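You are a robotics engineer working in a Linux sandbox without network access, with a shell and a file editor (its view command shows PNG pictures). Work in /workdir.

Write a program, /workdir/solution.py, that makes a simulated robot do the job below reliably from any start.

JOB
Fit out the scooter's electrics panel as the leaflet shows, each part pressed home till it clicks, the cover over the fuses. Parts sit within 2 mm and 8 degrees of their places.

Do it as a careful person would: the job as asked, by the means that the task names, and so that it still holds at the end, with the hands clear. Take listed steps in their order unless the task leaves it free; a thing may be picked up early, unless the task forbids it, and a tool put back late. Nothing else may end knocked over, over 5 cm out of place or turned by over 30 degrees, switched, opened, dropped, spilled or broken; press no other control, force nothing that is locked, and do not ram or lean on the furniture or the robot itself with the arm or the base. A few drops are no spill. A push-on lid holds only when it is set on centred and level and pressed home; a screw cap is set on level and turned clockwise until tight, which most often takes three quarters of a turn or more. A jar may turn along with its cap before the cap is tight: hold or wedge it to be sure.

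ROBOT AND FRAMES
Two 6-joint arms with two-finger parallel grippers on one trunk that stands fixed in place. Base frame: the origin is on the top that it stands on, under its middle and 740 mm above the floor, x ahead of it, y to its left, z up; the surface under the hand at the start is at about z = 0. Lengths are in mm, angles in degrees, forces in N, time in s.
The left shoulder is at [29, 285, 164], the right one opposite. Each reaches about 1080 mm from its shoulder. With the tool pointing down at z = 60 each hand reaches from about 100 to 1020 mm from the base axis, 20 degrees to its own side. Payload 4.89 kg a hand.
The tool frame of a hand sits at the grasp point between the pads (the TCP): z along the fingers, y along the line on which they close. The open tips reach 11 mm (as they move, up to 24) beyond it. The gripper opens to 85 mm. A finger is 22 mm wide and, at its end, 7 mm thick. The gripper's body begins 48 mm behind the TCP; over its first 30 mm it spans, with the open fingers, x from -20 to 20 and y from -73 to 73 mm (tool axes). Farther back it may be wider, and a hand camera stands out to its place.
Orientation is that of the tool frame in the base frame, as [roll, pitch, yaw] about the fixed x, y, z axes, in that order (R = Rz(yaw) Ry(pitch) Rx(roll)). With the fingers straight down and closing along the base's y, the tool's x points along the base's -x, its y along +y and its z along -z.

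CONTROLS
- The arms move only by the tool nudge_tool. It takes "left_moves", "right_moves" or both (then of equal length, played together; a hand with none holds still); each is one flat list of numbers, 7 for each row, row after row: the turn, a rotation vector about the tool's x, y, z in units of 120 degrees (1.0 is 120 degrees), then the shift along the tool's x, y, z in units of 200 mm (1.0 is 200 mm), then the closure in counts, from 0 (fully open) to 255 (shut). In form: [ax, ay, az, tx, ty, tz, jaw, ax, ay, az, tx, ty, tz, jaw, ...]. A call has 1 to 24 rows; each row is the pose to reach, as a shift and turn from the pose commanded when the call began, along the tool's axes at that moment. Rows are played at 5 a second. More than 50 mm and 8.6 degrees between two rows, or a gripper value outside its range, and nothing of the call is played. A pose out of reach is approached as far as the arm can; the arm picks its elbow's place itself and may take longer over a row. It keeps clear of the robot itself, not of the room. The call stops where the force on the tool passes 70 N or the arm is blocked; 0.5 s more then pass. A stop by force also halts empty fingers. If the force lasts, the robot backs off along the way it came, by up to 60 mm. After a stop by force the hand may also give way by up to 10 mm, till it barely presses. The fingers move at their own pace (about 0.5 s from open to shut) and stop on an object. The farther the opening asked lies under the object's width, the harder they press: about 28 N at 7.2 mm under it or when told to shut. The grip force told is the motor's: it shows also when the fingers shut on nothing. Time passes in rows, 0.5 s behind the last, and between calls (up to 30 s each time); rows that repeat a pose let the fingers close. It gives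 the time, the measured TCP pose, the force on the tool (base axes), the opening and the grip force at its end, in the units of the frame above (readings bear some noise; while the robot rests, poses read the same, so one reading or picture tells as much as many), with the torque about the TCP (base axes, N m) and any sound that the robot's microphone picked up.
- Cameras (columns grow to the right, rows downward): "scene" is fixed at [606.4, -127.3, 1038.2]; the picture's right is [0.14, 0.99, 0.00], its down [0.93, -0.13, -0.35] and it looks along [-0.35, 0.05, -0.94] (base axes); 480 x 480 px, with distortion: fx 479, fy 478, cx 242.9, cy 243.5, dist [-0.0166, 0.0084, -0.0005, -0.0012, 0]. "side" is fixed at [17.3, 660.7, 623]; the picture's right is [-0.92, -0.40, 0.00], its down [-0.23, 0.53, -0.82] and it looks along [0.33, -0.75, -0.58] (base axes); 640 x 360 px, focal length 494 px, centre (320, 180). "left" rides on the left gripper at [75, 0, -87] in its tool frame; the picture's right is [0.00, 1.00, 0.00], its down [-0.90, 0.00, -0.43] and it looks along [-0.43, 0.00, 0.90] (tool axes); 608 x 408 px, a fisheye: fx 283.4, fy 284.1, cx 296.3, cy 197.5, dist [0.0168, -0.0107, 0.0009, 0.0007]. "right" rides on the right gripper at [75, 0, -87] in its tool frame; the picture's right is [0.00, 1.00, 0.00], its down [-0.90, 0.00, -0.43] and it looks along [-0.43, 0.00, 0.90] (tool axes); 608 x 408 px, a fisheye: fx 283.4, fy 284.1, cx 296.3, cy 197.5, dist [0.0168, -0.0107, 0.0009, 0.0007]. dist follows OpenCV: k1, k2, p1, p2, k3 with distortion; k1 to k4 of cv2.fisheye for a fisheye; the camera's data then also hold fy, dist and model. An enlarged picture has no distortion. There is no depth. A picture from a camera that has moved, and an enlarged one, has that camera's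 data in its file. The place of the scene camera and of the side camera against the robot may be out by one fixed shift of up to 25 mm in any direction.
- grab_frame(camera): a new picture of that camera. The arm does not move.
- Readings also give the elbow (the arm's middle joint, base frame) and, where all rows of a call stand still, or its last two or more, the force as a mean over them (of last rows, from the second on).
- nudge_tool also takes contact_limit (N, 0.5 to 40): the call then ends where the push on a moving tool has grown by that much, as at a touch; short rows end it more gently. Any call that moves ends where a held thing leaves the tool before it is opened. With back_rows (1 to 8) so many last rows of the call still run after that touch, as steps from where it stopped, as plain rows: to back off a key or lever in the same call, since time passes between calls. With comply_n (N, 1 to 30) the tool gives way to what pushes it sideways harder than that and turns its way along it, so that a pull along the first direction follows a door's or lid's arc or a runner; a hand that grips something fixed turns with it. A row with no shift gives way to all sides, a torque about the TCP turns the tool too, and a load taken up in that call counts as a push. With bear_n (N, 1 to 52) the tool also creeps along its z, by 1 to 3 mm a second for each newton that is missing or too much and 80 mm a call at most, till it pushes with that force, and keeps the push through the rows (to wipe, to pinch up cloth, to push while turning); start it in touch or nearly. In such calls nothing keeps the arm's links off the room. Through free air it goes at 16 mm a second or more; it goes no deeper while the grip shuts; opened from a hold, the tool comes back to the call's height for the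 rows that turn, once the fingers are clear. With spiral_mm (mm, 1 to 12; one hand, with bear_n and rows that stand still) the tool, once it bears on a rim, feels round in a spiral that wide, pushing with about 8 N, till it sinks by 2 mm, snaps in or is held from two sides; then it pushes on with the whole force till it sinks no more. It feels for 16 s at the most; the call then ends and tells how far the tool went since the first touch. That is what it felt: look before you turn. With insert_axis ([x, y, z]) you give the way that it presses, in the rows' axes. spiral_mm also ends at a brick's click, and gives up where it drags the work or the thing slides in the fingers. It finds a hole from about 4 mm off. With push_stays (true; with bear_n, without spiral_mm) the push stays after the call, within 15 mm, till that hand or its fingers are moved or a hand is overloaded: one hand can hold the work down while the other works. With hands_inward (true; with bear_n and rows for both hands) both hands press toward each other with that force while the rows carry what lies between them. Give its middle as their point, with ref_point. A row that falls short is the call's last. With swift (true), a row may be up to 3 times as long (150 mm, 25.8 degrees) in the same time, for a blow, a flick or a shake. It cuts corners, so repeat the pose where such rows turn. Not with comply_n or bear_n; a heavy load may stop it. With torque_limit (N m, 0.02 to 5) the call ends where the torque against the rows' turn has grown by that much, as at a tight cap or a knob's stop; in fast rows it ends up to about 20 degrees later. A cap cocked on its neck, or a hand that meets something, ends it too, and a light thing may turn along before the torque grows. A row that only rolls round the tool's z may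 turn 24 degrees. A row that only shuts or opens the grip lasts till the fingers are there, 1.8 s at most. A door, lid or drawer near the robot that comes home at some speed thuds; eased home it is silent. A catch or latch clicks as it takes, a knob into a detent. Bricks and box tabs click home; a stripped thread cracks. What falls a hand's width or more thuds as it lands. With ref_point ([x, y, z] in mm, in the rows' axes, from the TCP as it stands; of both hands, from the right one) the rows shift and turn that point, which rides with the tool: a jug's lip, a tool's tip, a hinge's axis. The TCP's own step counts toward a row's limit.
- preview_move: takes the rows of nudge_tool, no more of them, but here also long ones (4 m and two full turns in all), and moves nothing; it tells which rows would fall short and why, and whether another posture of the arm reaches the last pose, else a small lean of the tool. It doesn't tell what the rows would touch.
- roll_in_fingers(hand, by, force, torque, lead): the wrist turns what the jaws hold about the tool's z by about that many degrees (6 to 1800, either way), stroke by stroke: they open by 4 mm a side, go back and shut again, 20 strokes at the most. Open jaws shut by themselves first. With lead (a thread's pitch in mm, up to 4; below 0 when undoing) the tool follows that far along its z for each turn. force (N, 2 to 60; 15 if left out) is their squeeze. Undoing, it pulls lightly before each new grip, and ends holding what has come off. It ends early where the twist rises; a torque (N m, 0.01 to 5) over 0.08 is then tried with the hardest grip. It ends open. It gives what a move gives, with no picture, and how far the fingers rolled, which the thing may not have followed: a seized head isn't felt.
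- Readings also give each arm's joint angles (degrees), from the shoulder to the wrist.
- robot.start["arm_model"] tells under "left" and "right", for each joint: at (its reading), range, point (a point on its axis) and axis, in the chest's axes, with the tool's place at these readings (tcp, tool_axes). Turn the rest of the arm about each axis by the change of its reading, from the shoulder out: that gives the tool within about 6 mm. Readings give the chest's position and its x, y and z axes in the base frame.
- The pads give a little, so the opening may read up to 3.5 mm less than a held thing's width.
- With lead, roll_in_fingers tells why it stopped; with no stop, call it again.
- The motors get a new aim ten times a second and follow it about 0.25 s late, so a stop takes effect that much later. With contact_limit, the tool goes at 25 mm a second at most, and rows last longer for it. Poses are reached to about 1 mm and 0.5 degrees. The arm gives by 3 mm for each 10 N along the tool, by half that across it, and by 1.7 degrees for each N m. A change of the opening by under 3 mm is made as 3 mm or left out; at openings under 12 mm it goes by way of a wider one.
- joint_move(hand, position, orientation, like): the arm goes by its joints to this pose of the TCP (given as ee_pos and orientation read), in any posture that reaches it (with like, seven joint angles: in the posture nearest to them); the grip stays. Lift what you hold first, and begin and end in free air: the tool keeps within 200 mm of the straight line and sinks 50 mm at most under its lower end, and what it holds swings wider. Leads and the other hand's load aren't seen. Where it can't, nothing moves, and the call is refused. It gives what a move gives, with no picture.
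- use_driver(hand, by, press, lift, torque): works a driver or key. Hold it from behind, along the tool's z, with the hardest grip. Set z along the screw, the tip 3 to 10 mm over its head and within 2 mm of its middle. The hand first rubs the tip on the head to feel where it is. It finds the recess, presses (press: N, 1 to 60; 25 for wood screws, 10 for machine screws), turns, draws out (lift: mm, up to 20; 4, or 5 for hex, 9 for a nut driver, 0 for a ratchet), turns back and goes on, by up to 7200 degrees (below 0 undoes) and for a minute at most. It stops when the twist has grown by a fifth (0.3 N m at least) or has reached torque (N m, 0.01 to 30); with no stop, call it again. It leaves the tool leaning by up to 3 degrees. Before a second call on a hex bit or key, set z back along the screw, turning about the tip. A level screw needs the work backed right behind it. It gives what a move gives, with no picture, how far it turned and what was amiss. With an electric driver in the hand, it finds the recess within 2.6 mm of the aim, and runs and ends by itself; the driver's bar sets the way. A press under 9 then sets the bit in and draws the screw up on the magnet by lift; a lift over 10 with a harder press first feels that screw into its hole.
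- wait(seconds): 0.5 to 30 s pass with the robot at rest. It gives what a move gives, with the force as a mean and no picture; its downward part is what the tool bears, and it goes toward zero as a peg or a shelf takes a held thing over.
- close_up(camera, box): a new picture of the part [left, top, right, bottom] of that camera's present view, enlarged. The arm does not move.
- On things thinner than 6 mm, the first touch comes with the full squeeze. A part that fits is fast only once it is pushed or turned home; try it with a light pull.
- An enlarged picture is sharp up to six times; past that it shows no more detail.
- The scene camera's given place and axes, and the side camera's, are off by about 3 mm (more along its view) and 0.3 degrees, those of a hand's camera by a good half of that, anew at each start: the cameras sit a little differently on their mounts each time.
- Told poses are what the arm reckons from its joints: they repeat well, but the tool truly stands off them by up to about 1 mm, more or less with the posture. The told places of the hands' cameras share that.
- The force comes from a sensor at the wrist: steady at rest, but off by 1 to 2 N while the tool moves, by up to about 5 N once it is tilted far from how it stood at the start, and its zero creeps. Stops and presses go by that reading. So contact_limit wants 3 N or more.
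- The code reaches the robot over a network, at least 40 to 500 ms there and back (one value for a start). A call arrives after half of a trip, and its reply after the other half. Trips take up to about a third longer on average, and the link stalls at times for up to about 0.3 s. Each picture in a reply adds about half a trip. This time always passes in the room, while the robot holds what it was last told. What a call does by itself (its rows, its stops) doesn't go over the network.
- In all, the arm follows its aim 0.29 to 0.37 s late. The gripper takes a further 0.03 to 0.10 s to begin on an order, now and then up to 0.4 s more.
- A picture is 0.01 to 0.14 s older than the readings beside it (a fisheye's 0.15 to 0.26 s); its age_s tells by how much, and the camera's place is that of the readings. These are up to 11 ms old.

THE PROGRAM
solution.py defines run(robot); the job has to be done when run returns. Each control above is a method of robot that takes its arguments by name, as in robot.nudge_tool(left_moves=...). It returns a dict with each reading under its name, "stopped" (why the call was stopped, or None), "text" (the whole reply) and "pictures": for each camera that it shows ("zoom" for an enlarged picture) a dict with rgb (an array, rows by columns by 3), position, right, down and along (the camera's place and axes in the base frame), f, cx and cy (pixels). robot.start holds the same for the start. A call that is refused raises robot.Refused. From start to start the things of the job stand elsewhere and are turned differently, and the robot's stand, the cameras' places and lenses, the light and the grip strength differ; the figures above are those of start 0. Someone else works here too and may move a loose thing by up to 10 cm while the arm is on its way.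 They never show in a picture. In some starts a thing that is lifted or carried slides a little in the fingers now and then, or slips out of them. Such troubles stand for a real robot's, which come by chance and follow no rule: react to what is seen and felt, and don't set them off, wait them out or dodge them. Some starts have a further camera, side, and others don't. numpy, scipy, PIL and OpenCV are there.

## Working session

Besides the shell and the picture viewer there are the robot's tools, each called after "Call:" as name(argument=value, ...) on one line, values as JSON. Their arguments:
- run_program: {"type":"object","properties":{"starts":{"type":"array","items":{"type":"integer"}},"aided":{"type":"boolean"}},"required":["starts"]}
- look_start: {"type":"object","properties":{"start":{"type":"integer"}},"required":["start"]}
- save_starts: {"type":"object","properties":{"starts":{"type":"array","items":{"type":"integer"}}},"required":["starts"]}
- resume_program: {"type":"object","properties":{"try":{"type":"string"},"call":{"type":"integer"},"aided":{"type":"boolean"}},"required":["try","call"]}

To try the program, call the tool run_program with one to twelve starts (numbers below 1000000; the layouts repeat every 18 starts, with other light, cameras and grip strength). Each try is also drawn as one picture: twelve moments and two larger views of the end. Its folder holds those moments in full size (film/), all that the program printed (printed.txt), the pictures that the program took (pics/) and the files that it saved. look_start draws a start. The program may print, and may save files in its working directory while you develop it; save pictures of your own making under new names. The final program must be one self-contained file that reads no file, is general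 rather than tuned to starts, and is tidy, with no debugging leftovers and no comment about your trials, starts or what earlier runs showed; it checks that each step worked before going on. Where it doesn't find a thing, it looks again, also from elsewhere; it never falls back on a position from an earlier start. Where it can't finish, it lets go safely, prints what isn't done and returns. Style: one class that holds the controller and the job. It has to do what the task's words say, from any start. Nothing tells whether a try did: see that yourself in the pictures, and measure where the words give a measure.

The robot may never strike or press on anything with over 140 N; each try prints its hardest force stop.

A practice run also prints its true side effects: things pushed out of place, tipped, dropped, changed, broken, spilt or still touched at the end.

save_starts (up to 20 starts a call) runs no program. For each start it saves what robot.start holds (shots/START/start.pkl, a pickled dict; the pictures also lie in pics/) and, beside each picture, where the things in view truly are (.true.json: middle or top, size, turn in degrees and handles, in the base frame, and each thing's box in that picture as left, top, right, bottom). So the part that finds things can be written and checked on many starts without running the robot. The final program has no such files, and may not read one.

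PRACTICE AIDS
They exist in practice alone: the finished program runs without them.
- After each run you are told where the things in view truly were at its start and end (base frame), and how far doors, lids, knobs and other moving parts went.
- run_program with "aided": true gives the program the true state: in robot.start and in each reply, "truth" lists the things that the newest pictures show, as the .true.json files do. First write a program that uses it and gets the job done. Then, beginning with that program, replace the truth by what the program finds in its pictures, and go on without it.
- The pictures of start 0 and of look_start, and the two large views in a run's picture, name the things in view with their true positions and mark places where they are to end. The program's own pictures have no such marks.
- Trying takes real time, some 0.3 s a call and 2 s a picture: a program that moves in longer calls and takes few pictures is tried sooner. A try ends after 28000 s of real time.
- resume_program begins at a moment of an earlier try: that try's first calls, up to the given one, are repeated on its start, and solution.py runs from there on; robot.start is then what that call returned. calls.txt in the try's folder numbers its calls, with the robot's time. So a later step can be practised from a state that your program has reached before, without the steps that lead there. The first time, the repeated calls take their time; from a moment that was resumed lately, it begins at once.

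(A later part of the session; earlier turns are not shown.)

```bash
cd /workdir && cat src/b_camera.py src/c_fit.py
```

```text
# ---------------------------------------------------------------- pictures

MOUNT = pose_of(np.array([[0, 1, 0], [-0.90257, 0, -0.43054], [-0.43054, 0, 0.90257]]).T, CAMERA)


def view_of(picture):
    """A picture with its camera's pose (x right, y down, z ahead) and lens."""
    axes = np.array([picture["right"], picture["down"], picture["along"]], float).T
    return Record(rgb=picture["rgb"], pose=pose_of(Rotation.from_matrix(axes).as_matrix(), picture["position"]),
                  focal=np.array([picture["f"], picture.get("fy", picture["f"])]),
                  centre=np.array([picture["cx"], picture["cy"]]),
                  fisheye=picture["dist"] if picture.get("model") == "fisheye" else None, blinds=[])


def project(view, points):
    """Where points show in a view, in pixel indices."""
    local = (np.asarray(points, float) - view.pose[:3, 3]) @ view.pose[:3, :3]
    if view.fisheye is None:
        plane = local[..., :2] / np.maximum(local[..., 2:], 1e-6)
    else:
        aside = np.linalg.norm(local[..., :2], axis=-1, keepdims=True) + 1e-9
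        angle = np.arctan2(aside, local[..., 2:])
        bent = angle * (1 + sum(k * np.minimum(angle, 1.3) ** (2 * i + 2) for i, k in enumerate(view.fisheye)))
        plane = local[..., :2] / aside * bent
    return plane * view.focal + view.centre - 0.5


def sample(image, pixels):
    """Interpolated values of an image at an array of pixel positions."""
    flat = np.asarray(pixels, np.float32).reshape(-1, 2)
    padded = np.zeros((-(-len(flat) // 512) * 512 or 512, 2), np.float32)
    padded[:len(flat)] = flat
    values = cv2.remap(image, padded.reshape(-1, 512, 2), None, cv2.INTER_LINEAR, borderMode=cv2.BORDER_REPLICATE)
    return values.reshape(len(padded), -1)[:len(flat)].reshape(np.shape(pixels)[:-1] + image.shape[2:])


def in_picture(view, pixels, border=3):
    height, width = view.rgb.shape[:2]
    return ((pixels >= border) & (pixels < [width - border, height - border])).all(axis=-1)


# ---------------------------------------------------------------- fitting models to pictures


def edges_of(solid):
    """Rows of: a point on an edge's core line, its direction, and the normals of the two faces that meet there."""
    if not hasattr(solid, "edges"):
        core, axes, rows = solid.half - solid.radius, np.eye(3), []
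        if solid.round:
            for angle, up in itertools.product(np.arange(0, 360, 9.0), (-axes[2], axes[2])):
                out, along = turn("z", angle)[:3, :2].T
                rows.append((out * core[0] + up * core[2], along, out, up))
        else:
            for k, a, b in itertools.product(range(3), (-1, 1), (-1, 1)):
                first, second = a * axes[k - 1], b * axes[k - 2]
                count = int(3.5 * np.sqrt(core[k])) if core[k] > 0.5 else 0
                for share in (np.arange(count) * 2 + 1 - count) / max(count, 1):
                    rows.append(((first + second + share * axes[k]) * core, axes[k], first, second))
        solid.edges = np.array(rows)
    return solid.edges


def pad_lines(opening):
    """A solid that is nothing but the sharp edges of the two pads, as the hand's camera sees them."""
    tip, x, rows = tip_reach(opening), PAD_WIDTH / 2 - 0.15, []
    back = tip - PAD_LENGTH + 0.3
    for side in (-1, 1):
        inner, outer = side * opening / 2, side * (opening / 2 + PAD_THICKNESS)
        lines = [((a, y, back), (a, y, tip - 5)) for a, y in ((x, inner), (x, outer), (-x, inner))]
        lines += [((x, inner, z), (x, outer, z)) for z in (back, tip - 3.4)] + [((-6, inner, tip), (6, inner, tip))]
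        for start, end in np.array(lines):
            rows += [(point, unit(end - start), (0, 0, -1), (0, 0, 1)) for point in np.linspace(start, end, 12)[1:-1]]
    solid = box((0, 0, 0))
    solid.edges = np.array(rows)
    return solid


def hidden(points, eye, obstacles, margin=0.0):
    """Tells which points have an obstacle, grown by `margin`, between them and the eye."""
    if not obstacles:
        return np.zeros(len(points), bool)
    stack = stacked(obstacles)
    half = (stack.half + stack.radius[:, None] + margin)[:, None]
    start = (points[None] - stack.poses[:, None, :3, 3]) @ stack.poses[:, :3, :3]
    way = (eye - points) @ stack.poses[:, :3, :3] + 1e-9
    near, far = (-np.sign(way) * half - start) / way, (np.sign(way) * half - start) / way
    return (np.maximum(near.max(axis=2), 0) < np.minimum(far.min(axis=2), 1)).any(axis=0)


def cores(solids):
    """Obstacles that lie just inside the solids."""
    obstacles = []
    for solid in solids:
        half = solid.half - 0.3 * solid.radius - 0.1
        if solid.round:
            obstacles += [(shift(*solid.centre) @ turn("z", angle), half * [0.97, 0.24, 1], 0.0)
                          for angle in np.arange(0, 180, 22.5)]
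        elif half.min() > 0 and not solid.hollow:
            obstacles.append((shift(*solid.centre), half, 0.0))
    return obstacles


def outline(view, solids, pose, blinds=()):
    """The visible edges of a thing: points, their pixels, normals in the picture and weights."""
    eye, pieces = apply(inverse(pose), view.pose[:3, 3]), []
    for solid in solids:
        rows = edges_of(solid)
        if solid.round:
            towards = eye - solid.centre
            aside = np.degrees(np.arccos(min(1.0, solid.half[0] / np.hypot(*towards[:2]))))
            core = solid.half - solid.radius
            frames = [turn("z", bearing(towards) + side * aside)[:3, :3] @ np.diag([1, -side, 1]) for side in (-1, 1)]
            flanks = [(f @ [core[0], 0, z], f[:, 2], f @ [0.7, 0.7, 0], f @ [0.7, -0.7, 0])
                      for f in frames for z in np.linspace(-core[2], core[2], 16)]
            rows = np.concatenate([rows, np.array(flanks)])
        points, along, first, second = rows[:, 0] + solid.centre, rows[:, 1], rows[:, 2], rows[:, 3]
        rays = unit(eye - points)
        facing = np.array([(rays * first).sum(axis=1), (rays * second).sum(axis=1)])
        rim = facing.min(axis=0) <= 0
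        across = unit(np.cross(along, rays))
        across *= np.copysign(1, (across * (first + second)).sum(axis=1, keepdims=True))
        points = points + solid.radius * np.where(rim[:, None], across, unit(first + second))
        weights = np.where(rim, 1.0, 0.5 * np.clip(facing.min(axis=0) * 4, 0, 1))
        pieces.append(np.column_stack([points, along, across, weights])[facing.max(axis=0) > 0])
    rows = np.vstack(pieces)
    rows = rows[~hidden(rows[:, :3], eye, cores(solids))]
    points, along, across = apply(pose, rows[:, :3]), rows[:, 3:6] @ pose[:3, :3].T, rows[:, 6:9] @ pose[:3, :3].T
    pixels = project(view, points)
    step = project(view, points + along) - pixels
    normals = unit(step[:, ::-1] * [1, -1])
    normals *= np.sign(((project(view, points + across) - pixels) * normals).sum(axis=1, keepdims=True))
    keep = in_picture(view, pixels) & ~hidden(points, view.pose[:3, 3], [*view.blinds, *blinds], 1.5)
    return Record(points=points[keep], pixels=pixels[keep], normals=normals[keep], weights=rows[keep, 9],
                  share=keep.mean() if len(keep) else 0.0)


def tones(view):
    """The picture as logarithms of brightness, redness and blueness, in which shadows change only the first."""
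    if not hasattr(view, "tones"):
        red, green, blue = np.log(cv2.GaussianBlur(view.rgb.astype(np.float32), (0, 0), 0.8) + 12).transpose(2, 0, 1)
        view.tones = np.dstack([(red + green + blue) / 3, red - green, blue - green])
    return view.tones


def scale_at(view, point):
    """Pixels to the millimetre."""
    return view.focal[0] / np.linalg.norm(np.asarray(point) - view.pose[:3, 3])


def edge_peaks(view, edges, reach):
    """Offsets (pixels) and strengths of the picture's edges within `reach` pixels across each model edge."""
    offsets = np.arange(-int(reach) - 3, int(reach) + 4.0)
    along = edges.normals[:, ::-1] * [1, -1]
    spots = (edges.pixels[:, None, None] + offsets[:, None, None] * edges.normals[:, None, None]
             + np.array([-2.0, 0, 2])[:, None] * along[:, None, None])
    profile = sample(tones(view), spots).mean(axis=2)
    slope = np.linalg.norm((profile[:, 2:] - profile[:, :-2]) * [1, 1.5, 1.5], axis=2)
    before, here, after = slope[:, :-2], slope[:, 1:-1], slope[:, 2:]
    fine = 0.5 * (before - after) / np.minimum(before - 2 * here + after, -1e-6)
    strength = np.where((here > before) & (here >= after), here ** 2 / (here ** 2 + 0.06 ** 2), 0)
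    return offsets[2:-2] + np.clip(fine, -0.5, 0.5), strength


def fit(view, solids, pose, spread, axes=DOWN, blinds=(), reach=3.0):
    """Moves a thing till its edges lie on the picture's, from up to `reach` off.

    `spread` tells how far it may shift along and turn about `axes`. Gives the pose, a score from 0 to 1 and the share
    of the edges that is in view.
    """
    pivot, axes, spread = apply(pose, solids[0].centre), axes[:3, :3], np.array(spread, float) + 1e-4
    scale, moved = scale_at(view, pivot), np.zeros(6)
    finest = max(1.0, 0.25 * scale)
    for width in np.geomspace(max(0.6 * reach * scale, finest), finest, 4):
        edges = outline(view, solids, pose, blinds)
        if len(edges.points) < 12:
            return Record(pose=pose, score=0.0, share=0.0)
        offsets, strength = edge_peaks(view, edges, 2.5 * width)
        slide = np.stack([((project(view, edges.points + axis) - edges.pixels) * edges.normals).sum(axis=1)
                          for axis in axes.T], axis=1)
        effect = np.hstack([slide, np.radians(np.cross((edges.points - pivot) @ axes, slide))])
        step = np.zeros(6)
        for _ in range(6):
            pull = strength * np.exp(-0.5 * ((offsets - (effect @ step)[:, None]) / width) ** 2)
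            total = pull.sum(axis=1) + 1e-9
            weighted = effect.T * edges.weights * total / (total + 0.3) / (2 * width) ** 2
            step = np.linalg.solve(weighted @ effect + np.diag(spread ** -2.0),
                                   weighted @ ((pull * offsets).sum(axis=1) / total) - moved / spread ** 2)
        moved += step
        pose = shift(*axes @ step[:3]) @ about(pivot, spin(axes @ step[3:])) @ pose
        pivot = pivot + axes @ step[:3]
    return Record(pose=pose, score=np.average(pull.max(axis=1), weights=edges.weights + 1e-9), share=edges.share)


def edge_field(view, blur):
    """Blurred edge strength by direction: the picture's saturated structure tensor (xx, xy, yy)."""
    slopes = [cv2.Sobel(tones(view), cv2.CV_32F, *order) * np.float32([0.25, 0.37, 0.37]) for order in ((1, 0), (0, 1))]
    field = np.dstack([(slopes[i] * slopes[j]).sum(axis=2) for i, j in ((0, 0), (0, 1), (1, 1))])
    return cv2.GaussianBlur(field / (field[..., :1] + field[..., 2:] + 0.12 ** 2), (0, 0), blur)


def sweep(view, solids, poses, radius, step, blinds=()):
    """Slides each pose over the table by up to `radius`; gives the best place of each, the likeliest first."""
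    middle = apply(poses[0], solids[0].centre)
    field = edge_field(view, max(0.7, 0.55 * step * scale_at(view, middle)))
    span = np.arange(-(radius // step), radius // step + 1) * step
    shifts = np.array([(x, y, 0) for x in span for y in span if np.hypot(x, y) <= radius])
    slides, results = project(view, middle + shifts) - project(view, middle), []
    for pose in poses:
        edges = outline(view, solids, pose, blinds)
        if len(edges.points) >= 12:
            x, y = edges.normals.T
            across = np.column_stack([x * x - 0.4 * y * y, 2.8 * x * y, y * y - 0.4 * x * x]) * edges.weights[:, None]
            scores = np.einsum("spk,pk->s", sample(field, edges.pixels + slides[:, None]), across) / edges.weights.sum()
            results.append((scores.max(), shift(*shifts[scores.argmax()]) @ pose))
    return [pose for _, pose in sorted(results, key=lambda result: -result[0])]
```

```bash
cd /workdir && cat src/d_plan.py src/e_grasp.py
```

```text
# ---------------------------------------------------------------- charts: pictures laid onto the table's plane

# Per colour: the direction in which it lies from the table's in the plane of redness and blueness, the tolerance of
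# that direction, and the least distance.
HUES = {"red": (6, 28, 0.42), "orange": (-50, 22, 0.42), "yellow": (-92, 19, 0.4), "green": (-150, 22, 0.3),
        "teal": (168, 18, 0.3), "blue": (122, 24, 0.42), "purple": (68, 24, 0.36), "brown": (-28, 42, 0.1)}
# Per neutral colour: the range of its brighter patches against the table, and the share of it that doesn't mirror it.
SHADES = {"black": (-9, -0.2, 0.9), "white": (0.15, 9, 0.85), "metal": (0.15, 9, 0.55), "grey": (-9, 9, 0.65)}
AROUND = unit(list(itertools.product((-1, 0, 1), repeat=3)))


def footprint(eye, points, height=0.0):
    """Where the rays from the eye through points reach a height."""
    points = np.asarray(points, float)
    return eye + (points - eye) * (eye[2] - height) / np.maximum(eye[2] - points[..., 2:], 10)


def cells_of(chart, points):
    """The (column, row) of the cells that points hide from the chart's camera."""
    return (footprint(chart.eye, points) - chart.points[0, 0])[..., 1::-1] / chart.cell


def shadow(chart, obstacles, margin=0.0):
    """The cells that obstacles, grown by `margin`, hide from the chart's camera."""
    mask = np.zeros(chart.points.shape[:2], np.uint8)
    for pose, half, radius in obstacles:
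        core = apply(pose, lattice(Record(half=half, centre=0), 60))
        points = (core[:, None] + AROUND * (radius + margin)).reshape(-1, 3)
        points = points[points[:, 2] < chart.eye[2] - 12]
        points[:, 2] = np.maximum(points[:, 2], 0)
        if len(points):
            cv2.fillConvexPoly(mask, cv2.convexHull(cells_of(chart, points).round().astype(np.int32)), 1)
    return mask > 0


def chart_of(view, obstacles, middle=(420, 0), half=(420, 800), cell=2.0):
    """Lays a view onto a piece of the table's plane: which cells it shows past the obstacles, and their tones."""
    spans = [np.arange(middle[k] - half[k], middle[k] + half[k], cell) for k in range(2)]
    chart = Record(eye=view.pose[:3, 3], cell=cell, points=np.stack(np.meshgrid(*spans, [0], indexing="ij"), -1)[:, :, 0])
    pixels, rays = project(view, chart.points), unit(chart.points - chart.eye)
    chart.seen = in_picture(view, pixels) & (rays @ view.pose[:3, 2] > 0.5) & ~shadow(chart, [*view.blinds, *obstacles], 3)
    chart.steep = rays[..., 2] < -0.45
    blurred = cv2.GaussianBlur(view.rgb.astype(np.float32), (0, 0), max(0.8, 0.4 * cell * scale_at(view, [*middle[:2], 0])))
    red, green, blue = np.log(sample(blurred, pixels) + 4).transpose(2, 0, 1)
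    chart.tones = np.dstack([(red + green + blue) / 3, red - green, blue - green])
    return chart


def table_tone(chart):
    """The tone of the bare table, which is the yellowest of the large surfaces."""
    tones = chart.tones[chart.seen & chart.steep]
    low, high = np.percentile(tones[:, 2], (5, 40))
    return np.median(tones[(tones[:, 2] >= low) & (tones[:, 2] <= high)], axis=0)


def colour_mask(chart, colour):
    """The cells of a colour. "table" is the bare table; black, white and all between count as one."""
    _, red, blue = (chart.tones - chart.table).transpose(2, 0, 1)
    if colour == "table":
        return chart.seen & (np.abs(red - 0.04) < 0.16) & (np.abs(blue) < 0.11)
    if colour in HUES:
        hue, width, least = HUES[colour]
        return chart.seen & (np.abs(wrapped(bearing([red, blue]) - hue)) < width) & (np.hypot(red, blue) > least)
    return chart.seen & (np.abs(red) < 0.2) & (blue < 0.36) & (blue - 0.4 * np.maximum(red, 0) > 0.085)


def disc(chart, diameter):
    return cv2.getStructuringElement(cv2.MORPH_ELLIPSE, (int(diameter / chart.cell) | 1,) * 2)


def blobs(chart, mask, thinnest, least):
    """(middle, radius) of each patch that is `thinnest` across and `least` square millimetres large, largest first."""
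    patches = cv2.morphologyEx(mask.astype(np.uint8), cv2.MORPH_CLOSE, np.ones((3, 3)))
    patches = cv2.morphologyEx(patches, cv2.MORPH_OPEN, disc(chart, thinnest))
    contours = cv2.findContours(patches, cv2.RETR_EXTERNAL, cv2.CHAIN_APPROX_NONE)[0]
    circles = [cv2.minEnclosingCircle(contour) for contour in sorted(contours, key=cv2.contourArea, reverse=True)
               if (cv2.contourArea(contour) + len(contour) / 2) * chart.cell ** 2 >= least]
    return [(chart.points[0, 0] + chart.cell * np.array([row, column, 0]), chart.cell * radius)
            for (column, row), radius in circles]


def cover_scores(charts, colour, inside, outside, poses):
    """For each pose, how well the points `inside` have a colour in the charts and those `outside` have not."""
    points = np.vstack([inside, outside])
    signs = np.concatenate([np.full(len(inside), 1 / len(inside)), np.full(len(outside), -1 / len(outside))])
    moved = (points @ poses[:, :3, :3].transpose(0, 2, 1) + poses[:, None, :3, 3]).astype(np.float32)
    scores = np.zeros(len(poses))
    for chart in charts:
        votes = cv2.GaussianBlur(np.float32(2 * colour_mask(chart, colour) - 1.0) * chart.seen, (0, 0), 2.5)
        scores += sample(np.pad(votes[1:-1, 1:-1], 1), cells_of(chart, moved)) @ signs
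    return scores


def pose_grid(xs, ys, yaws):
    return np.array([shift(x, y) @ heading for heading in [turn("z", yaw) for yaw in yaws] for x in xs for y in ys])


def faces(charts, colour, frame, size, poses):
    """Yields the likely poses of a thing with a face of one colour, of `size` and in the x-y plane of `frame`."""
    corners = np.array([(x, y, 0) for x in np.linspace(-1, 1, 5) for y in np.linspace(-1, 1, 7)
                        if max(abs(x), abs(y)) == 1])
    half = np.array([*size, 0]) / 2
    inside, outside = apply(frame, corners * (half - 8)), apply(frame, corners * (half + 14))
    scores, steps = cover_scores(charts, colour, inside, outside, poses), np.arange(-12, 13, 3.0)
    for _ in range(6):
        pose = poses[scores.argmax()]
        near = pose @ pose_grid(steps, steps, range(-8, 9))
        yield near[cover_scores(charts, colour, inside, outside, near).argmax()]
        scores[np.linalg.norm(poses[:, :3, 3] - pose[:3, 3], axis=1) < 45] = -np.inf


def fixture(views, solids, guesses, turns=(0,)):
    """The best fit of a large thing that stands near one of the guesses."""
    found = [fit(view, solids, pose, [8, 8, 0, 0, 0, 4], reach=4) for guess in guesses for view in views
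             for pose in sweep(view, solids, [about(guess[:3, 3], turn("z", whole + fine)) @ guess for whole in turns
                                              for fine in range(-6, 7, 3)], 20, 2)[:2]]
    for result in found:
        result.score *= min(1.0, result.share / 0.7)
    return max(found, key=lambda result: result.score, default=Record(pose=None, score=0.0))


def table_edges(charts):
    """How far the bare table reaches ahead, to the left and to the right."""
    bare = sum(colour_mask(chart, "table").astype(float) for chart in charts)
    seen = sum(chart.seen.astype(float) for chart in charts)
    x, y = charts[0].points[..., 0], charts[0].points[..., 1]
    edges = []
    for along, band in ((x, np.abs(y) < 480), (y, np.abs(x - 370) < 180), (-y, np.abs(x - 370) < 180)):
        steps = np.maximum(along[band] // 6, 0).astype(int)
        shown, plain = np.bincount(steps, seen[band]), np.bincount(steps, bare[band])
        good = (shown > 40) & (plain > 0.55 * shown)
        edges.append(6.0 * np.flatnonzero(good[2:] & good[1:-1] & good[:-2]).max(initial=0) + 15)
    return edges


# ---------------------------------------------------------------- recognising the parts


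def middle_of(part, pose):
    return apply(pose, part.solids[0].centre)


def stances(part):
    """The ways in which a part can rest over the origin, with the period of each in yaw and how tall it stands."""
    ways = [(np.eye(4), 360 / part.ways), (turn("x", 180), 360 / part.ways), (turn("x", 90), 360)]
    found = []
    for tipped, period in ways + [(turn("y", 90), 360)] * (part.ways == 2):
        low, high = bounds(part.solids, tipped)
        x, y, _ = middle_of(part, tipped)
        tallness = (high - low)[2] / (high - low)[:2].min()
        found.append(Record(pose=shift(-x, -y, -low[2]) @ tipped, period=period, tallness=tallness))
    return found


def agreement(chart, part, pose):
    """Up to 1: how well the part's colour fills its outline and the bare table surrounds it."""
    body, whole = (np.uint8(shadow(chart, [(pose @ place, half, 0) for place, half, _ in cores(solids)]))
                   for solids in (part.solids[:1], part.solids))
    inside = (cv2.erode(body, disc(chart, 2.5)) > 0) & chart.seen
    ring = (cv2.dilate(whole, disc(chart, 9)) > cv2.dilate(whole, disc(chart, 3))) & chart.seen & ~chart.known
    if not inside.any():
        return 0.0
    colour, light = part.solids[0].colour, chart.tones[..., 0] - chart.table[0]
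    (darkest, lightest, plain), shade = SHADES.get(colour, (-9, 9, 1)), np.percentile(light[inside], 75)
    score = (min(colour_mask(chart, colour)[inside].mean() / plain, 1.0)
             - min(max(darkest - shade, shade - lightest, 0), 0.5)
             - 1.5 * (ring & ~colour_mask(chart, "table")).sum() / (ring.sum() + 30))
    if part.kind == "cover":
        letters = inside & (light > shade + 0.45)
        facing = apply(inverse(pose), chart.eye)[2] > 2 * LETTERING.centre[2]
        place = shadow(chart, placed(pose, [LETTERING])) & facing
        score += 0.3 * ((letters & place).sum() - (letters & ~place).sum()) / (letters.sum() + 20)
    return score


def rested(view, chart, part, pose, blinds=()):
    """Fits a resting part; the score also counts the colours."""
    roll = 30 if part.solids[0].round and abs(pose[2, 2]) < 0.5 else 0
    found = fit(view, part.solids, pose, [5, 5, 0, roll, 0, 10], turn("z", bearing(pose[:3, 2])), blinds, reach=2)
    found.edges = found.score
    found.score = (found.score + agreement(chart, part, found.pose)) / 2
    return found


def recognise(view, chart, part, point, radius, blinds=(), floor=0.0):
    """The likeliest pose of a part that rests at the height `floor` within `radius` of the ray through `point`."""
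    found = []
    for stance in stances(part):
        x, y, _ = footprint(chart.eye, point, floor + middle_of(part, stance.pose)[2])
        rolls = (0, 30, 60) if part.solids[0].round and stance.period == 360 else (0,)
        poses = [shift(x, y, floor) @ turn("z", yaw) @ stance.pose @ turn("z", roll) for roll in rolls
                 for yaw in np.arange(0, stance.period, min(9, 200 / part.solids[0].half.max()))]
        for pose in sweep(view, part.solids, poses, radius, max(1.3, radius / 12), blinds)[:3 + len(rolls)]:
            found.append(rested(view, chart, part, pose, blinds))
            found[-1].score -= 0.03 * max(0, stance.tallness - 1.5) + 0.04 * (pose[2, 2] < -0.5)
    return max(found, key=lambda result: result.score, default=Record(pose=None, score=0.0))


# ---------------------------------------------------------------- ways to grip, to look and to move

ROW = (44.0, 7.4)
HOVER, SEAT_HOVER = 45.0, 32.0
REGRIP_COST = 4.0
OTHER = {"left": "right", "right": "left"}
PARK = {hand: shift(310, side * 300, 470) @ DOWN for hand, side in SIDE.items()}


@functools.cache
def grasps_of(name):
    """The ways to grip a part: the tool's pose in the part's frame, the width between the pads, and a cost."""
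    part = PARTS[name]
    body, (bottom, top) = part.solids[0], bounds(part.solids)
    low, thin = body.centre - body.half, part.kind == "fuse"
    corners, inset = np.array(list(itertools.product(*zip(low, top)))), 0.7 if thin else 2.0
    pad = np.float32([(-11, 0), (11, 0), (11, -PAD_LENGTH), (-11, -PAD_LENGTH)])
    grasps = []
    for closing, angle in itertools.product(range(3), range(0, 360, 15)):
        width, y = (top - bottom)[closing], np.eye(3)[closing]
        z = apply(spin(y * angle), np.eye(3)[closing - 1])
        x = np.cross(y, z)
        # The tips go past the middle, but stop short of the faces on which the part may rest.
        tip, overhang = (low + top) / 2 + 12 * z, PAD_WIDTH / 2 * np.abs(x)
        tip = np.where(z < -0.45, np.maximum(tip, low + inset + overhang - [0, 0, 1.2 * thin]), tip)
        tip = np.where(z > 0.45, np.minimum(tip, top - inset - overhang), tip)
        tip[closing] = (bottom + top)[closing] / 2
        aside = max(8.0, 0.7 * body.half @ np.abs(x))
        for along, back in ((0, 0), (aside, 0), (-aside, 0), (0, 9)):
            tips = pose_of(np.array([x, y, z]).T, tip + along * x - back * z)
            face = cv2.convexHull(np.float32(apply(inverse(tips), corners)[:, ::2]))
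            area = cv2.intersectConvexConvex(face, pad)[0]
            if width < 62 and area > (14 if thin else 130) and face[..., 1].min() > -46:
                cost = 1.2 * max(0, 1 - area / (50 if thin else 400)) + abs(along) / 8 + 0.8 * (closing == 2)
                grasps += [Record(pose=tips @ turn("z", flip) @ shift(z=-tip_reach(width)), width=width, cost=cost)
                           for flip in (0, 180)]
    return sorted(grasps, key=lambda grasp: grasp.cost)


def from_above(tool, width):
    """Tells whether the hand comes from above, with pads that stay over the table when they shut on `width`."""
    tips = itertools.product((-PAD_WIDTH / 2, PAD_WIDTH / 2), (-width / 2, width / 2), [tip_reach(width)])
    return tool[2, 2] < -0.45 and apply(tool, list(tips))[:, 2].min() > 0.2


def ways_of(part):
    """The turns that leave a part's shape as it is."""
    return [turn("z", 360 * k / part.ways) for k in range(part.ways)]


def seats_of(part):
    return [shift(*part.seat, PANEL_TOP) @ way for way in ways_of(part)]


def levelled(part, pose):
    """The frame in which a part is gripped: for a can on its side, the one with its y axis up."""
    if part.solids[0].round and abs(pose[2, 2]) < 0.5:
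        return pose @ turn("z", bearing(pose[2]) - 90)
    return pose


def camera_pose(eye, yaw, tilt):
    """The tool's pose that puts its camera at `eye`."""
    return shift(*eye) @ turn("z", yaw) @ turn("y", tilt) @ DOWN @ shift(*-CAMERA)


STATIONS = [(hand, camera_pose((360, side * y, 420), -90 * side, tilt))
            for hand, side in SIDE.items() for y, tilt in ((340, 26), (130, 10))]


def joint_path(arm, start, end):
    """(joints, tool pose) at steps that are short enough for one row each."""
    count = 1
    while True:
        steps = [(joints, arm_frames(arm, joints)[3]) for joints in np.linspace(start, end, count + 1)]
        worst = max(np.max(np.divide(apart(a[1], b[1]), ROW)) for a, b in zip(steps, steps[1:]))
        if worst <= 1:
            return steps[1:]
        count = max(count + 1, int(count * worst))
```

```bash
cd /workdir && cat src/f_job.py
```

```text
class Setback(Exception):
    """A step has not worked."""


class PanelJob:
    """The controller and the job."""

    def __init__(self, robot):
        self.robot, self.now = robot, dict(robot.start)
        self.arms = {hand: arm_of(robot.start, hand) for hand in SIDE}
        self.lenses = {hand: view_of(robot.start["pictures"][hand]) for hand in SIDE}
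        self.jaws = dict.fromkeys(SIDE, OPEN)
        self.mounts = {hand: np.zeros(3) for hand in SIDE}
        self.table_tones, self.eyes, self.leads = {}, [], {}
        self.panel = self.block = self.edges = self.hold = None
        self.tall_things = [(shift(500, 0, 130), np.array([380.0, 900, 130]), 0.0)]
        self.loose, self.fitted = {}, {}

    # ------------------------------------------------------------ moving

    def call(self, control, **arguments):
        try:
            reply = getattr(self.robot, control)(**arguments)
        except self.robot.Refused as refusal:
            raise Setback(f"{control} was refused: {refusal}") from None
        self.now.update(reply)
        return reply

    def tool(self, hand):
        rotation = Rotation.from_euler("xyz", self.now[hand + "_orientation"], degrees=True)
        return pose_of(rotation.as_matrix(), self.now[hand + "_ee_pos"])

    def joints(self, hand):
        return np.delete(np.array(self.now[hand + "_joint angles"], float), 2)

    def opening(self, hand):
        return float(np.clip(self.now[hand + "_opening"], 0, OPEN))

    def upward_force(self, hand):
        return self.now[hand + "_wrist_force"][2]

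    def play(self, hand, poses, **options):
        """One call's rows. A part that has left the fingers meanwhile is given up as lost."""
        back, counts = inverse(self.tool(hand)), np.clip((85.7 - self.jaws[hand]) / 0.3387, 0, 255)
        rows = [(*rotation_vector(back @ pose) / 120, *(back @ pose)[:3, 3] / 200, counts) for pose in poses]
        reply = self.call("nudge_tool", **{hand + "_moves": np.ravel(rows).tolist()}, **options)
        if self.hold and self.hold.hand == hand and self.opening(hand) < 0.6 * self.hold.width - 1:
            self.leads[self.hold.name], self.hold = self.tool(hand)[:3, 3] * [1, 1, 0], None
            raise Setback("it has left the fingers")
        return reply

    def follow(self, hand, poses, **options):
        poses = [*poses, poses[-1]]
        while poses:
            here = self.tool(hand)
            rows = list(itertools.takewhile(lambda pose: apart(here, pose)[1] < 150, poses[:24]))
            stopped, poses = self.play(hand, rows, **options)["stopped"], poses[len(rows):]
            if np.greater(apart(self.tool(hand), rows[-1]), (2.5 if stopped else 12, 6)).any():
                raise Setback(f"the {hand} arm did not get through: {stopped or 'it fell short'}")

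    def glide(self, hand, goal, **options):
        """Moves the tool in a straight line."""
        here = self.tool(hand)
        count = int(np.max(np.divide(apart(here, goal), ROW))) + 1
        self.follow(hand, [between(here, goal, (k + 1) / count) for k in range(count)], **options)

    def settle(self, hand, goal, **options):
        """Moves the tool in a straight line and takes out what error remains."""
        self.glide(hand, goal, **options)
        for _ in range(2):
            if not self.now["stopped"] and np.greater(apart(self.tool(hand), goal), (0.35, 0.3)).any():
                self.glide(hand, goal, **options)

    def rise(self, hand, height):
        self.glide(hand, shift(z=height) @ self.tool(hand))

    def set_jaws(self, hand, opening):
        self.jaws[hand] = opening
        self.play(hand, [self.tool(hand)] * 3)

    def travel(self, hand, goal):
        """Takes a hand to a pose on a clear way, with the other hand parked."""
        other = OTHER[hand]
        if apart(self.tool(other), PARK[other])[0] > 20:
            self.follow(other, self.route(other, PARK[other]))
        if np.greater(apart(self.tool(hand), goal), (2, 1)).any():
            self.follow(hand, self.route(hand, goal))

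    # ------------------------------------------------------------ keeping clear

    def whereabouts(self):
        return {**{name: found.pose for name, found in self.loose.items()},
                **{name: self.panel @ seat for name, seat in self.fitted.items()}}

    def flat_things(self, without=None):
        """Obstacles for the panel, the fuse block and the parts."""
        if self.panel is None:
            return []
        things = grown(placed(self.panel, PANEL[:1] + PANEL_FITTINGS), 1.0) + placed(self.panel, SOCKETS)
        if self.block is not None:
            things += grown(placed(self.block, BLOCK), 1.5)
        for name, pose in self.whereabouts().items():
            if name != without:
                things += grown(placed(pose, hull_of(PARTS[name])), 0.5 if name in self.fitted else 1.2)
        return things

    def room(self, without=None, parked=True):
        """For each hand, what it has to keep clear of; the table comes first."""
        things = TABLE + self.flat_things(without) + grown(self.tall_things, 8) + grown(POST, 4)
        if self.edges:
            ahead, left, right = np.add(self.edges, 500)
            things += [(pose, np.full(3, 500.0), 0.0)
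                       for pose in (shift(ahead, 0, 400), shift(400, left, 400), shift(400, -right, 400))]
        room = {}
        for hand, arm in self.arms.items():
            joints = arm_joints(arm, PARK[hand]) if parked else self.joints(hand)
            room[OTHER[hand]] = stacked(things + grown(trunk_obstacles(arm, joints) + limb_obstacles(arm, joints), 20))
        return room

    def gaps(self, hand, joints, tool, fingers, room):
        """The gaps to each obstacle from the fingers, and from the hand and the arm."""
        arm, hand_body = self.arms[hand], hand_balls(tool, 2 * fingers[-3].centre[1])
        own = stacked(grown(trunk_obstacles(arm, joints), 25))
        wide = [ball_gaps(np.vstack([hand_body, arm_balls(arm, joints)]), room[hand]).min(axis=1),
                ball_gaps(hand_body, own).min(axis=1), box_gaps(tool, fingers, own)]
        return box_gaps(tool, fingers, room[hand]), np.concatenate(wide)

    def crowding(self, hand, tool, fingers, room):
        """The cost of a tool pose; endless where it is out of reach or meets something."""
        joints = arm_joints(self.arms[hand], tool, spare=7.0)
        if joints is None:
            return np.inf
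        fine, wide = self.gaps(hand, joints, tool, fingers, room)
        if min(fine.min(), wide.min()) < 0:
            return np.inf
        return (np.maximum(1 - fine[1:] / 4, 0) ** 2).sum() + 1.5 * max(1 - wide.min() / 15, 0) ** 2

    def route(self, hand, goal):
        """The tool poses on the lowest way to a goal that keeps the hand and what it holds clear."""
        arm, start, fingers = self.arms[hand], self.tool(hand), finger_solids(max(self.opening(hand), self.jaws[hand]))
        hold = self.hold if self.hold and self.hold.hand == hand else None
        room = self.room(parked=False)

        def margins(joints, tool):
            carried = [box_gaps(tool @ hold.pose, hull_of(PARTS[hold.name]), room[hand])] if hold else []
            return np.concatenate([*self.gaps(hand, joints, tool, fingers, room), *carried])

        first, last = self.joints(hand), arm_joints(arm, goal, spare=1.0)
        if last is None:
            raise Setback("a pose is out of reach")
        needed = np.minimum(np.minimum(margins(first, start), margins(last, goal)) - 1.5, 14)
        for via, height in itertools.product(([], [PARK[hand]], [shift(330, 60 * arm.side, 400) @ DOWN]),
                                             (0, 110, 150, 200, 270, 350, 430)):
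            lifted = [[shift(z=height - end[2, 3]) @ end] if height > end[2, 3] + 5 else [] for end in (start, goal)]
            stops = [first, *(arm_joints(arm, pose, spare=1.0) for pose in lifted[0] + via + lifted[1]), last]
            if all(stop is not None for stop in stops):
                legs = [joint_path(arm, a, b) for a, b in zip(stops, stops[1:])]
                if all((margins(*step) >= needed).all() for leg in legs for step in leg):
                    return [tool for leg in legs for _, tool in leg + leg[-1:]][:-2] + [goal]
        raise Setback("there is no clear way")

    # ------------------------------------------------------------ planning grips

    def access(self, hand, tool, width, room):
        """The cost of bringing the fingers straight down to a pose and away, and how much wider they may open."""
        if not from_above(tool, width):
            return np.inf, 0
        best = np.inf, 0
        for slack, extra in ((13, 0.0), (7, 0.6)):
            cost = extra + 0.7 * (np.degrees(np.arccos(min(1.0, -tool[2, 2]))) / 60) ** 2
            for height, weight in ((0, 1.0), (20, 0.3), (HOVER + 5, 0.3)):
                if cost < best[0]:
                    cost += weight * self.crowding(hand, shift(z=height) @ tool, finger_sweep(width, slack), room)
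            best = min(best, (cost, slack))
        return best

    def pick_option(self, name, hand, grasp, pose, room):
        """What it costs to take a part that lies at `pose` in one way; it should be in view of the hand's camera."""
        tool = levelled(PARTS[name], pose) @ grasp.pose
        cost, slack = self.access(hand, tool, grasp.width, room)
        if cost < np.inf:
            eye, middle = apply(shift(z=HOVER) @ tool, CAMERA), middle_of(PARTS[name], pose)
            sight = np.column_stack([np.linspace(middle, eye, 30), np.zeros(30)])
            cost += 3.0 * (ball_gaps(sight, room[hand]).min() < -1) + max(0, -SIDE[hand] * pose[1, 3]) / 250
        return Record(hand=hand, grasp=grasp, tool=tool, held=inverse(tool) @ pose, slack=slack, cost=cost + grasp.cost)

    def seat_option(self, name, hand, held, width, room):
        """The best way to seat a part that has the pose `held` in the tool's frame."""
        options = [(self.access(hand, shift(z=2) @ self.panel @ seat @ inverse(held), width, room), seat)
                   for seat in seats_of(PARTS[name])]
        (cost, slack), seat = min(options, key=lambda option: option[0])
        return Record(pose=seat, slack=slack, cost=cost)

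    def free_spots(self, name, near, room):
        """Some open places on the table, not far from a point."""
        points = np.array([(x, y, 25, 0) for x in range(200, 600, 25) for y in range(-450, 451, 25)], float)
        space = np.min([ball_gaps(points, stack)[1:].min(axis=0) for stack in room.values()], axis=0)
        space -= np.linalg.norm(PARTS[name].solids[0].half[:2])
        merit = np.minimum(space, 70) - 0.08 * np.linalg.norm(points[:, :2] - near[:2], axis=1)
        merit[space < 22], spots = -np.inf, []
        while len(spots) < 7 and merit.max() > -np.inf:
            spots.append(points[merit.argmax(), :2])
            merit[np.linalg.norm(points[:, :2] - spots[-1], axis=1) < 70] = -np.inf
        return spots

    def good_rests(self, name, near, room):
        """(cost, pose) of places on the table from which a part could be taken straight to its seat, the best first."""
        seatable = [(self.seat_option(name, hand, inverse(grasp.pose), grasp.width, room).cost, hand, grasp)
                    for hand in SIDE for grasp in grasps_of(name) if grasp.pose[2, 2] < -0.45 and grasp.cost < 1]
        seatable.sort(key=lambda option: option[0] + option[2].cost)
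        spots, rests = self.free_spots(name, near, room), []
        for stance in (stance for stance in stances(PARTS[name]) if stance.tallness < 2.1):
            usable = [(cost, hand, grasp) for cost, hand, grasp in seatable
                      if cost < np.inf and from_above(stance.pose @ grasp.pose, grasp.width)][:6]
            for spot, yaw in itertools.product(spots, range(0, 360, 30)):
                pose = shift(*spot) @ turn("z", yaw) @ stance.pose
                cost = min((cost + self.pick_option(name, hand, grasp, pose, room).cost for cost, hand, grasp in usable),
                           default=np.inf)
                rests.append((cost + max(0, stance.tallness - 1) + np.linalg.norm(spot - near[:2]) / 400, pose))
        return sorted((rest for rest in rests if rest[0] < np.inf), key=lambda rest: rest[0])

    def rest_option(self, name, hand, held, width, rests, room):
        """The best way to lay a held part down for a new grip."""
        part, best = PARTS[name], Record(cost=np.inf)
        level = turn("z", -bearing(held[1])) if part.solids[0].round else np.eye(4)
        for (outlook, rest), way in itertools.product(rests, ways_of(part)):
            if outlook < best.cost:
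                cost, slack = self.access(hand, shift(z=0.5) @ rest @ way @ level @ inverse(held), width, room)
                if cost + outlook < best.cost:
                    best = Record(pose=rest @ way @ level, slack=slack, cost=cost + outlook)
        return best

    def plan_pick(self, name):
        """The best way to take a part: one that seats it at once, or else one that lays it down better."""
        pose, room = self.loose[name].pose, self.room(name)
        options = [self.pick_option(name, hand, grasp, pose, room) for hand in SIDE for grasp in grasps_of(name)]
        options = sorted((option for option in options if option.cost < np.inf), key=lambda option: option.cost)
        best, least = None, np.inf
        for option in options:
            if option.cost < least:
                cost = option.cost + self.seat_option(name, option.hand, option.held, option.grasp.width, room).cost
                if cost < least:
                    best, least, option.direct = option, cost, True
        if options and least > options[0].cost + REGRIP_COST:
            rests = self.good_rests(name, pose[:3, 3], room)
            for option in options[:30]:
                if rests and option.cost + rests[0][0] + REGRIP_COST / 2 < least:
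                    rest = self.rest_option(name, option.hand, option.held, option.grasp.width, rests, room)
                    if option.cost + rest.cost + REGRIP_COST / 2 < least:
                        best, least, option.direct = option, option.cost + rest.cost + REGRIP_COST / 2, False
        if best:
            best.total = least
        return best
```

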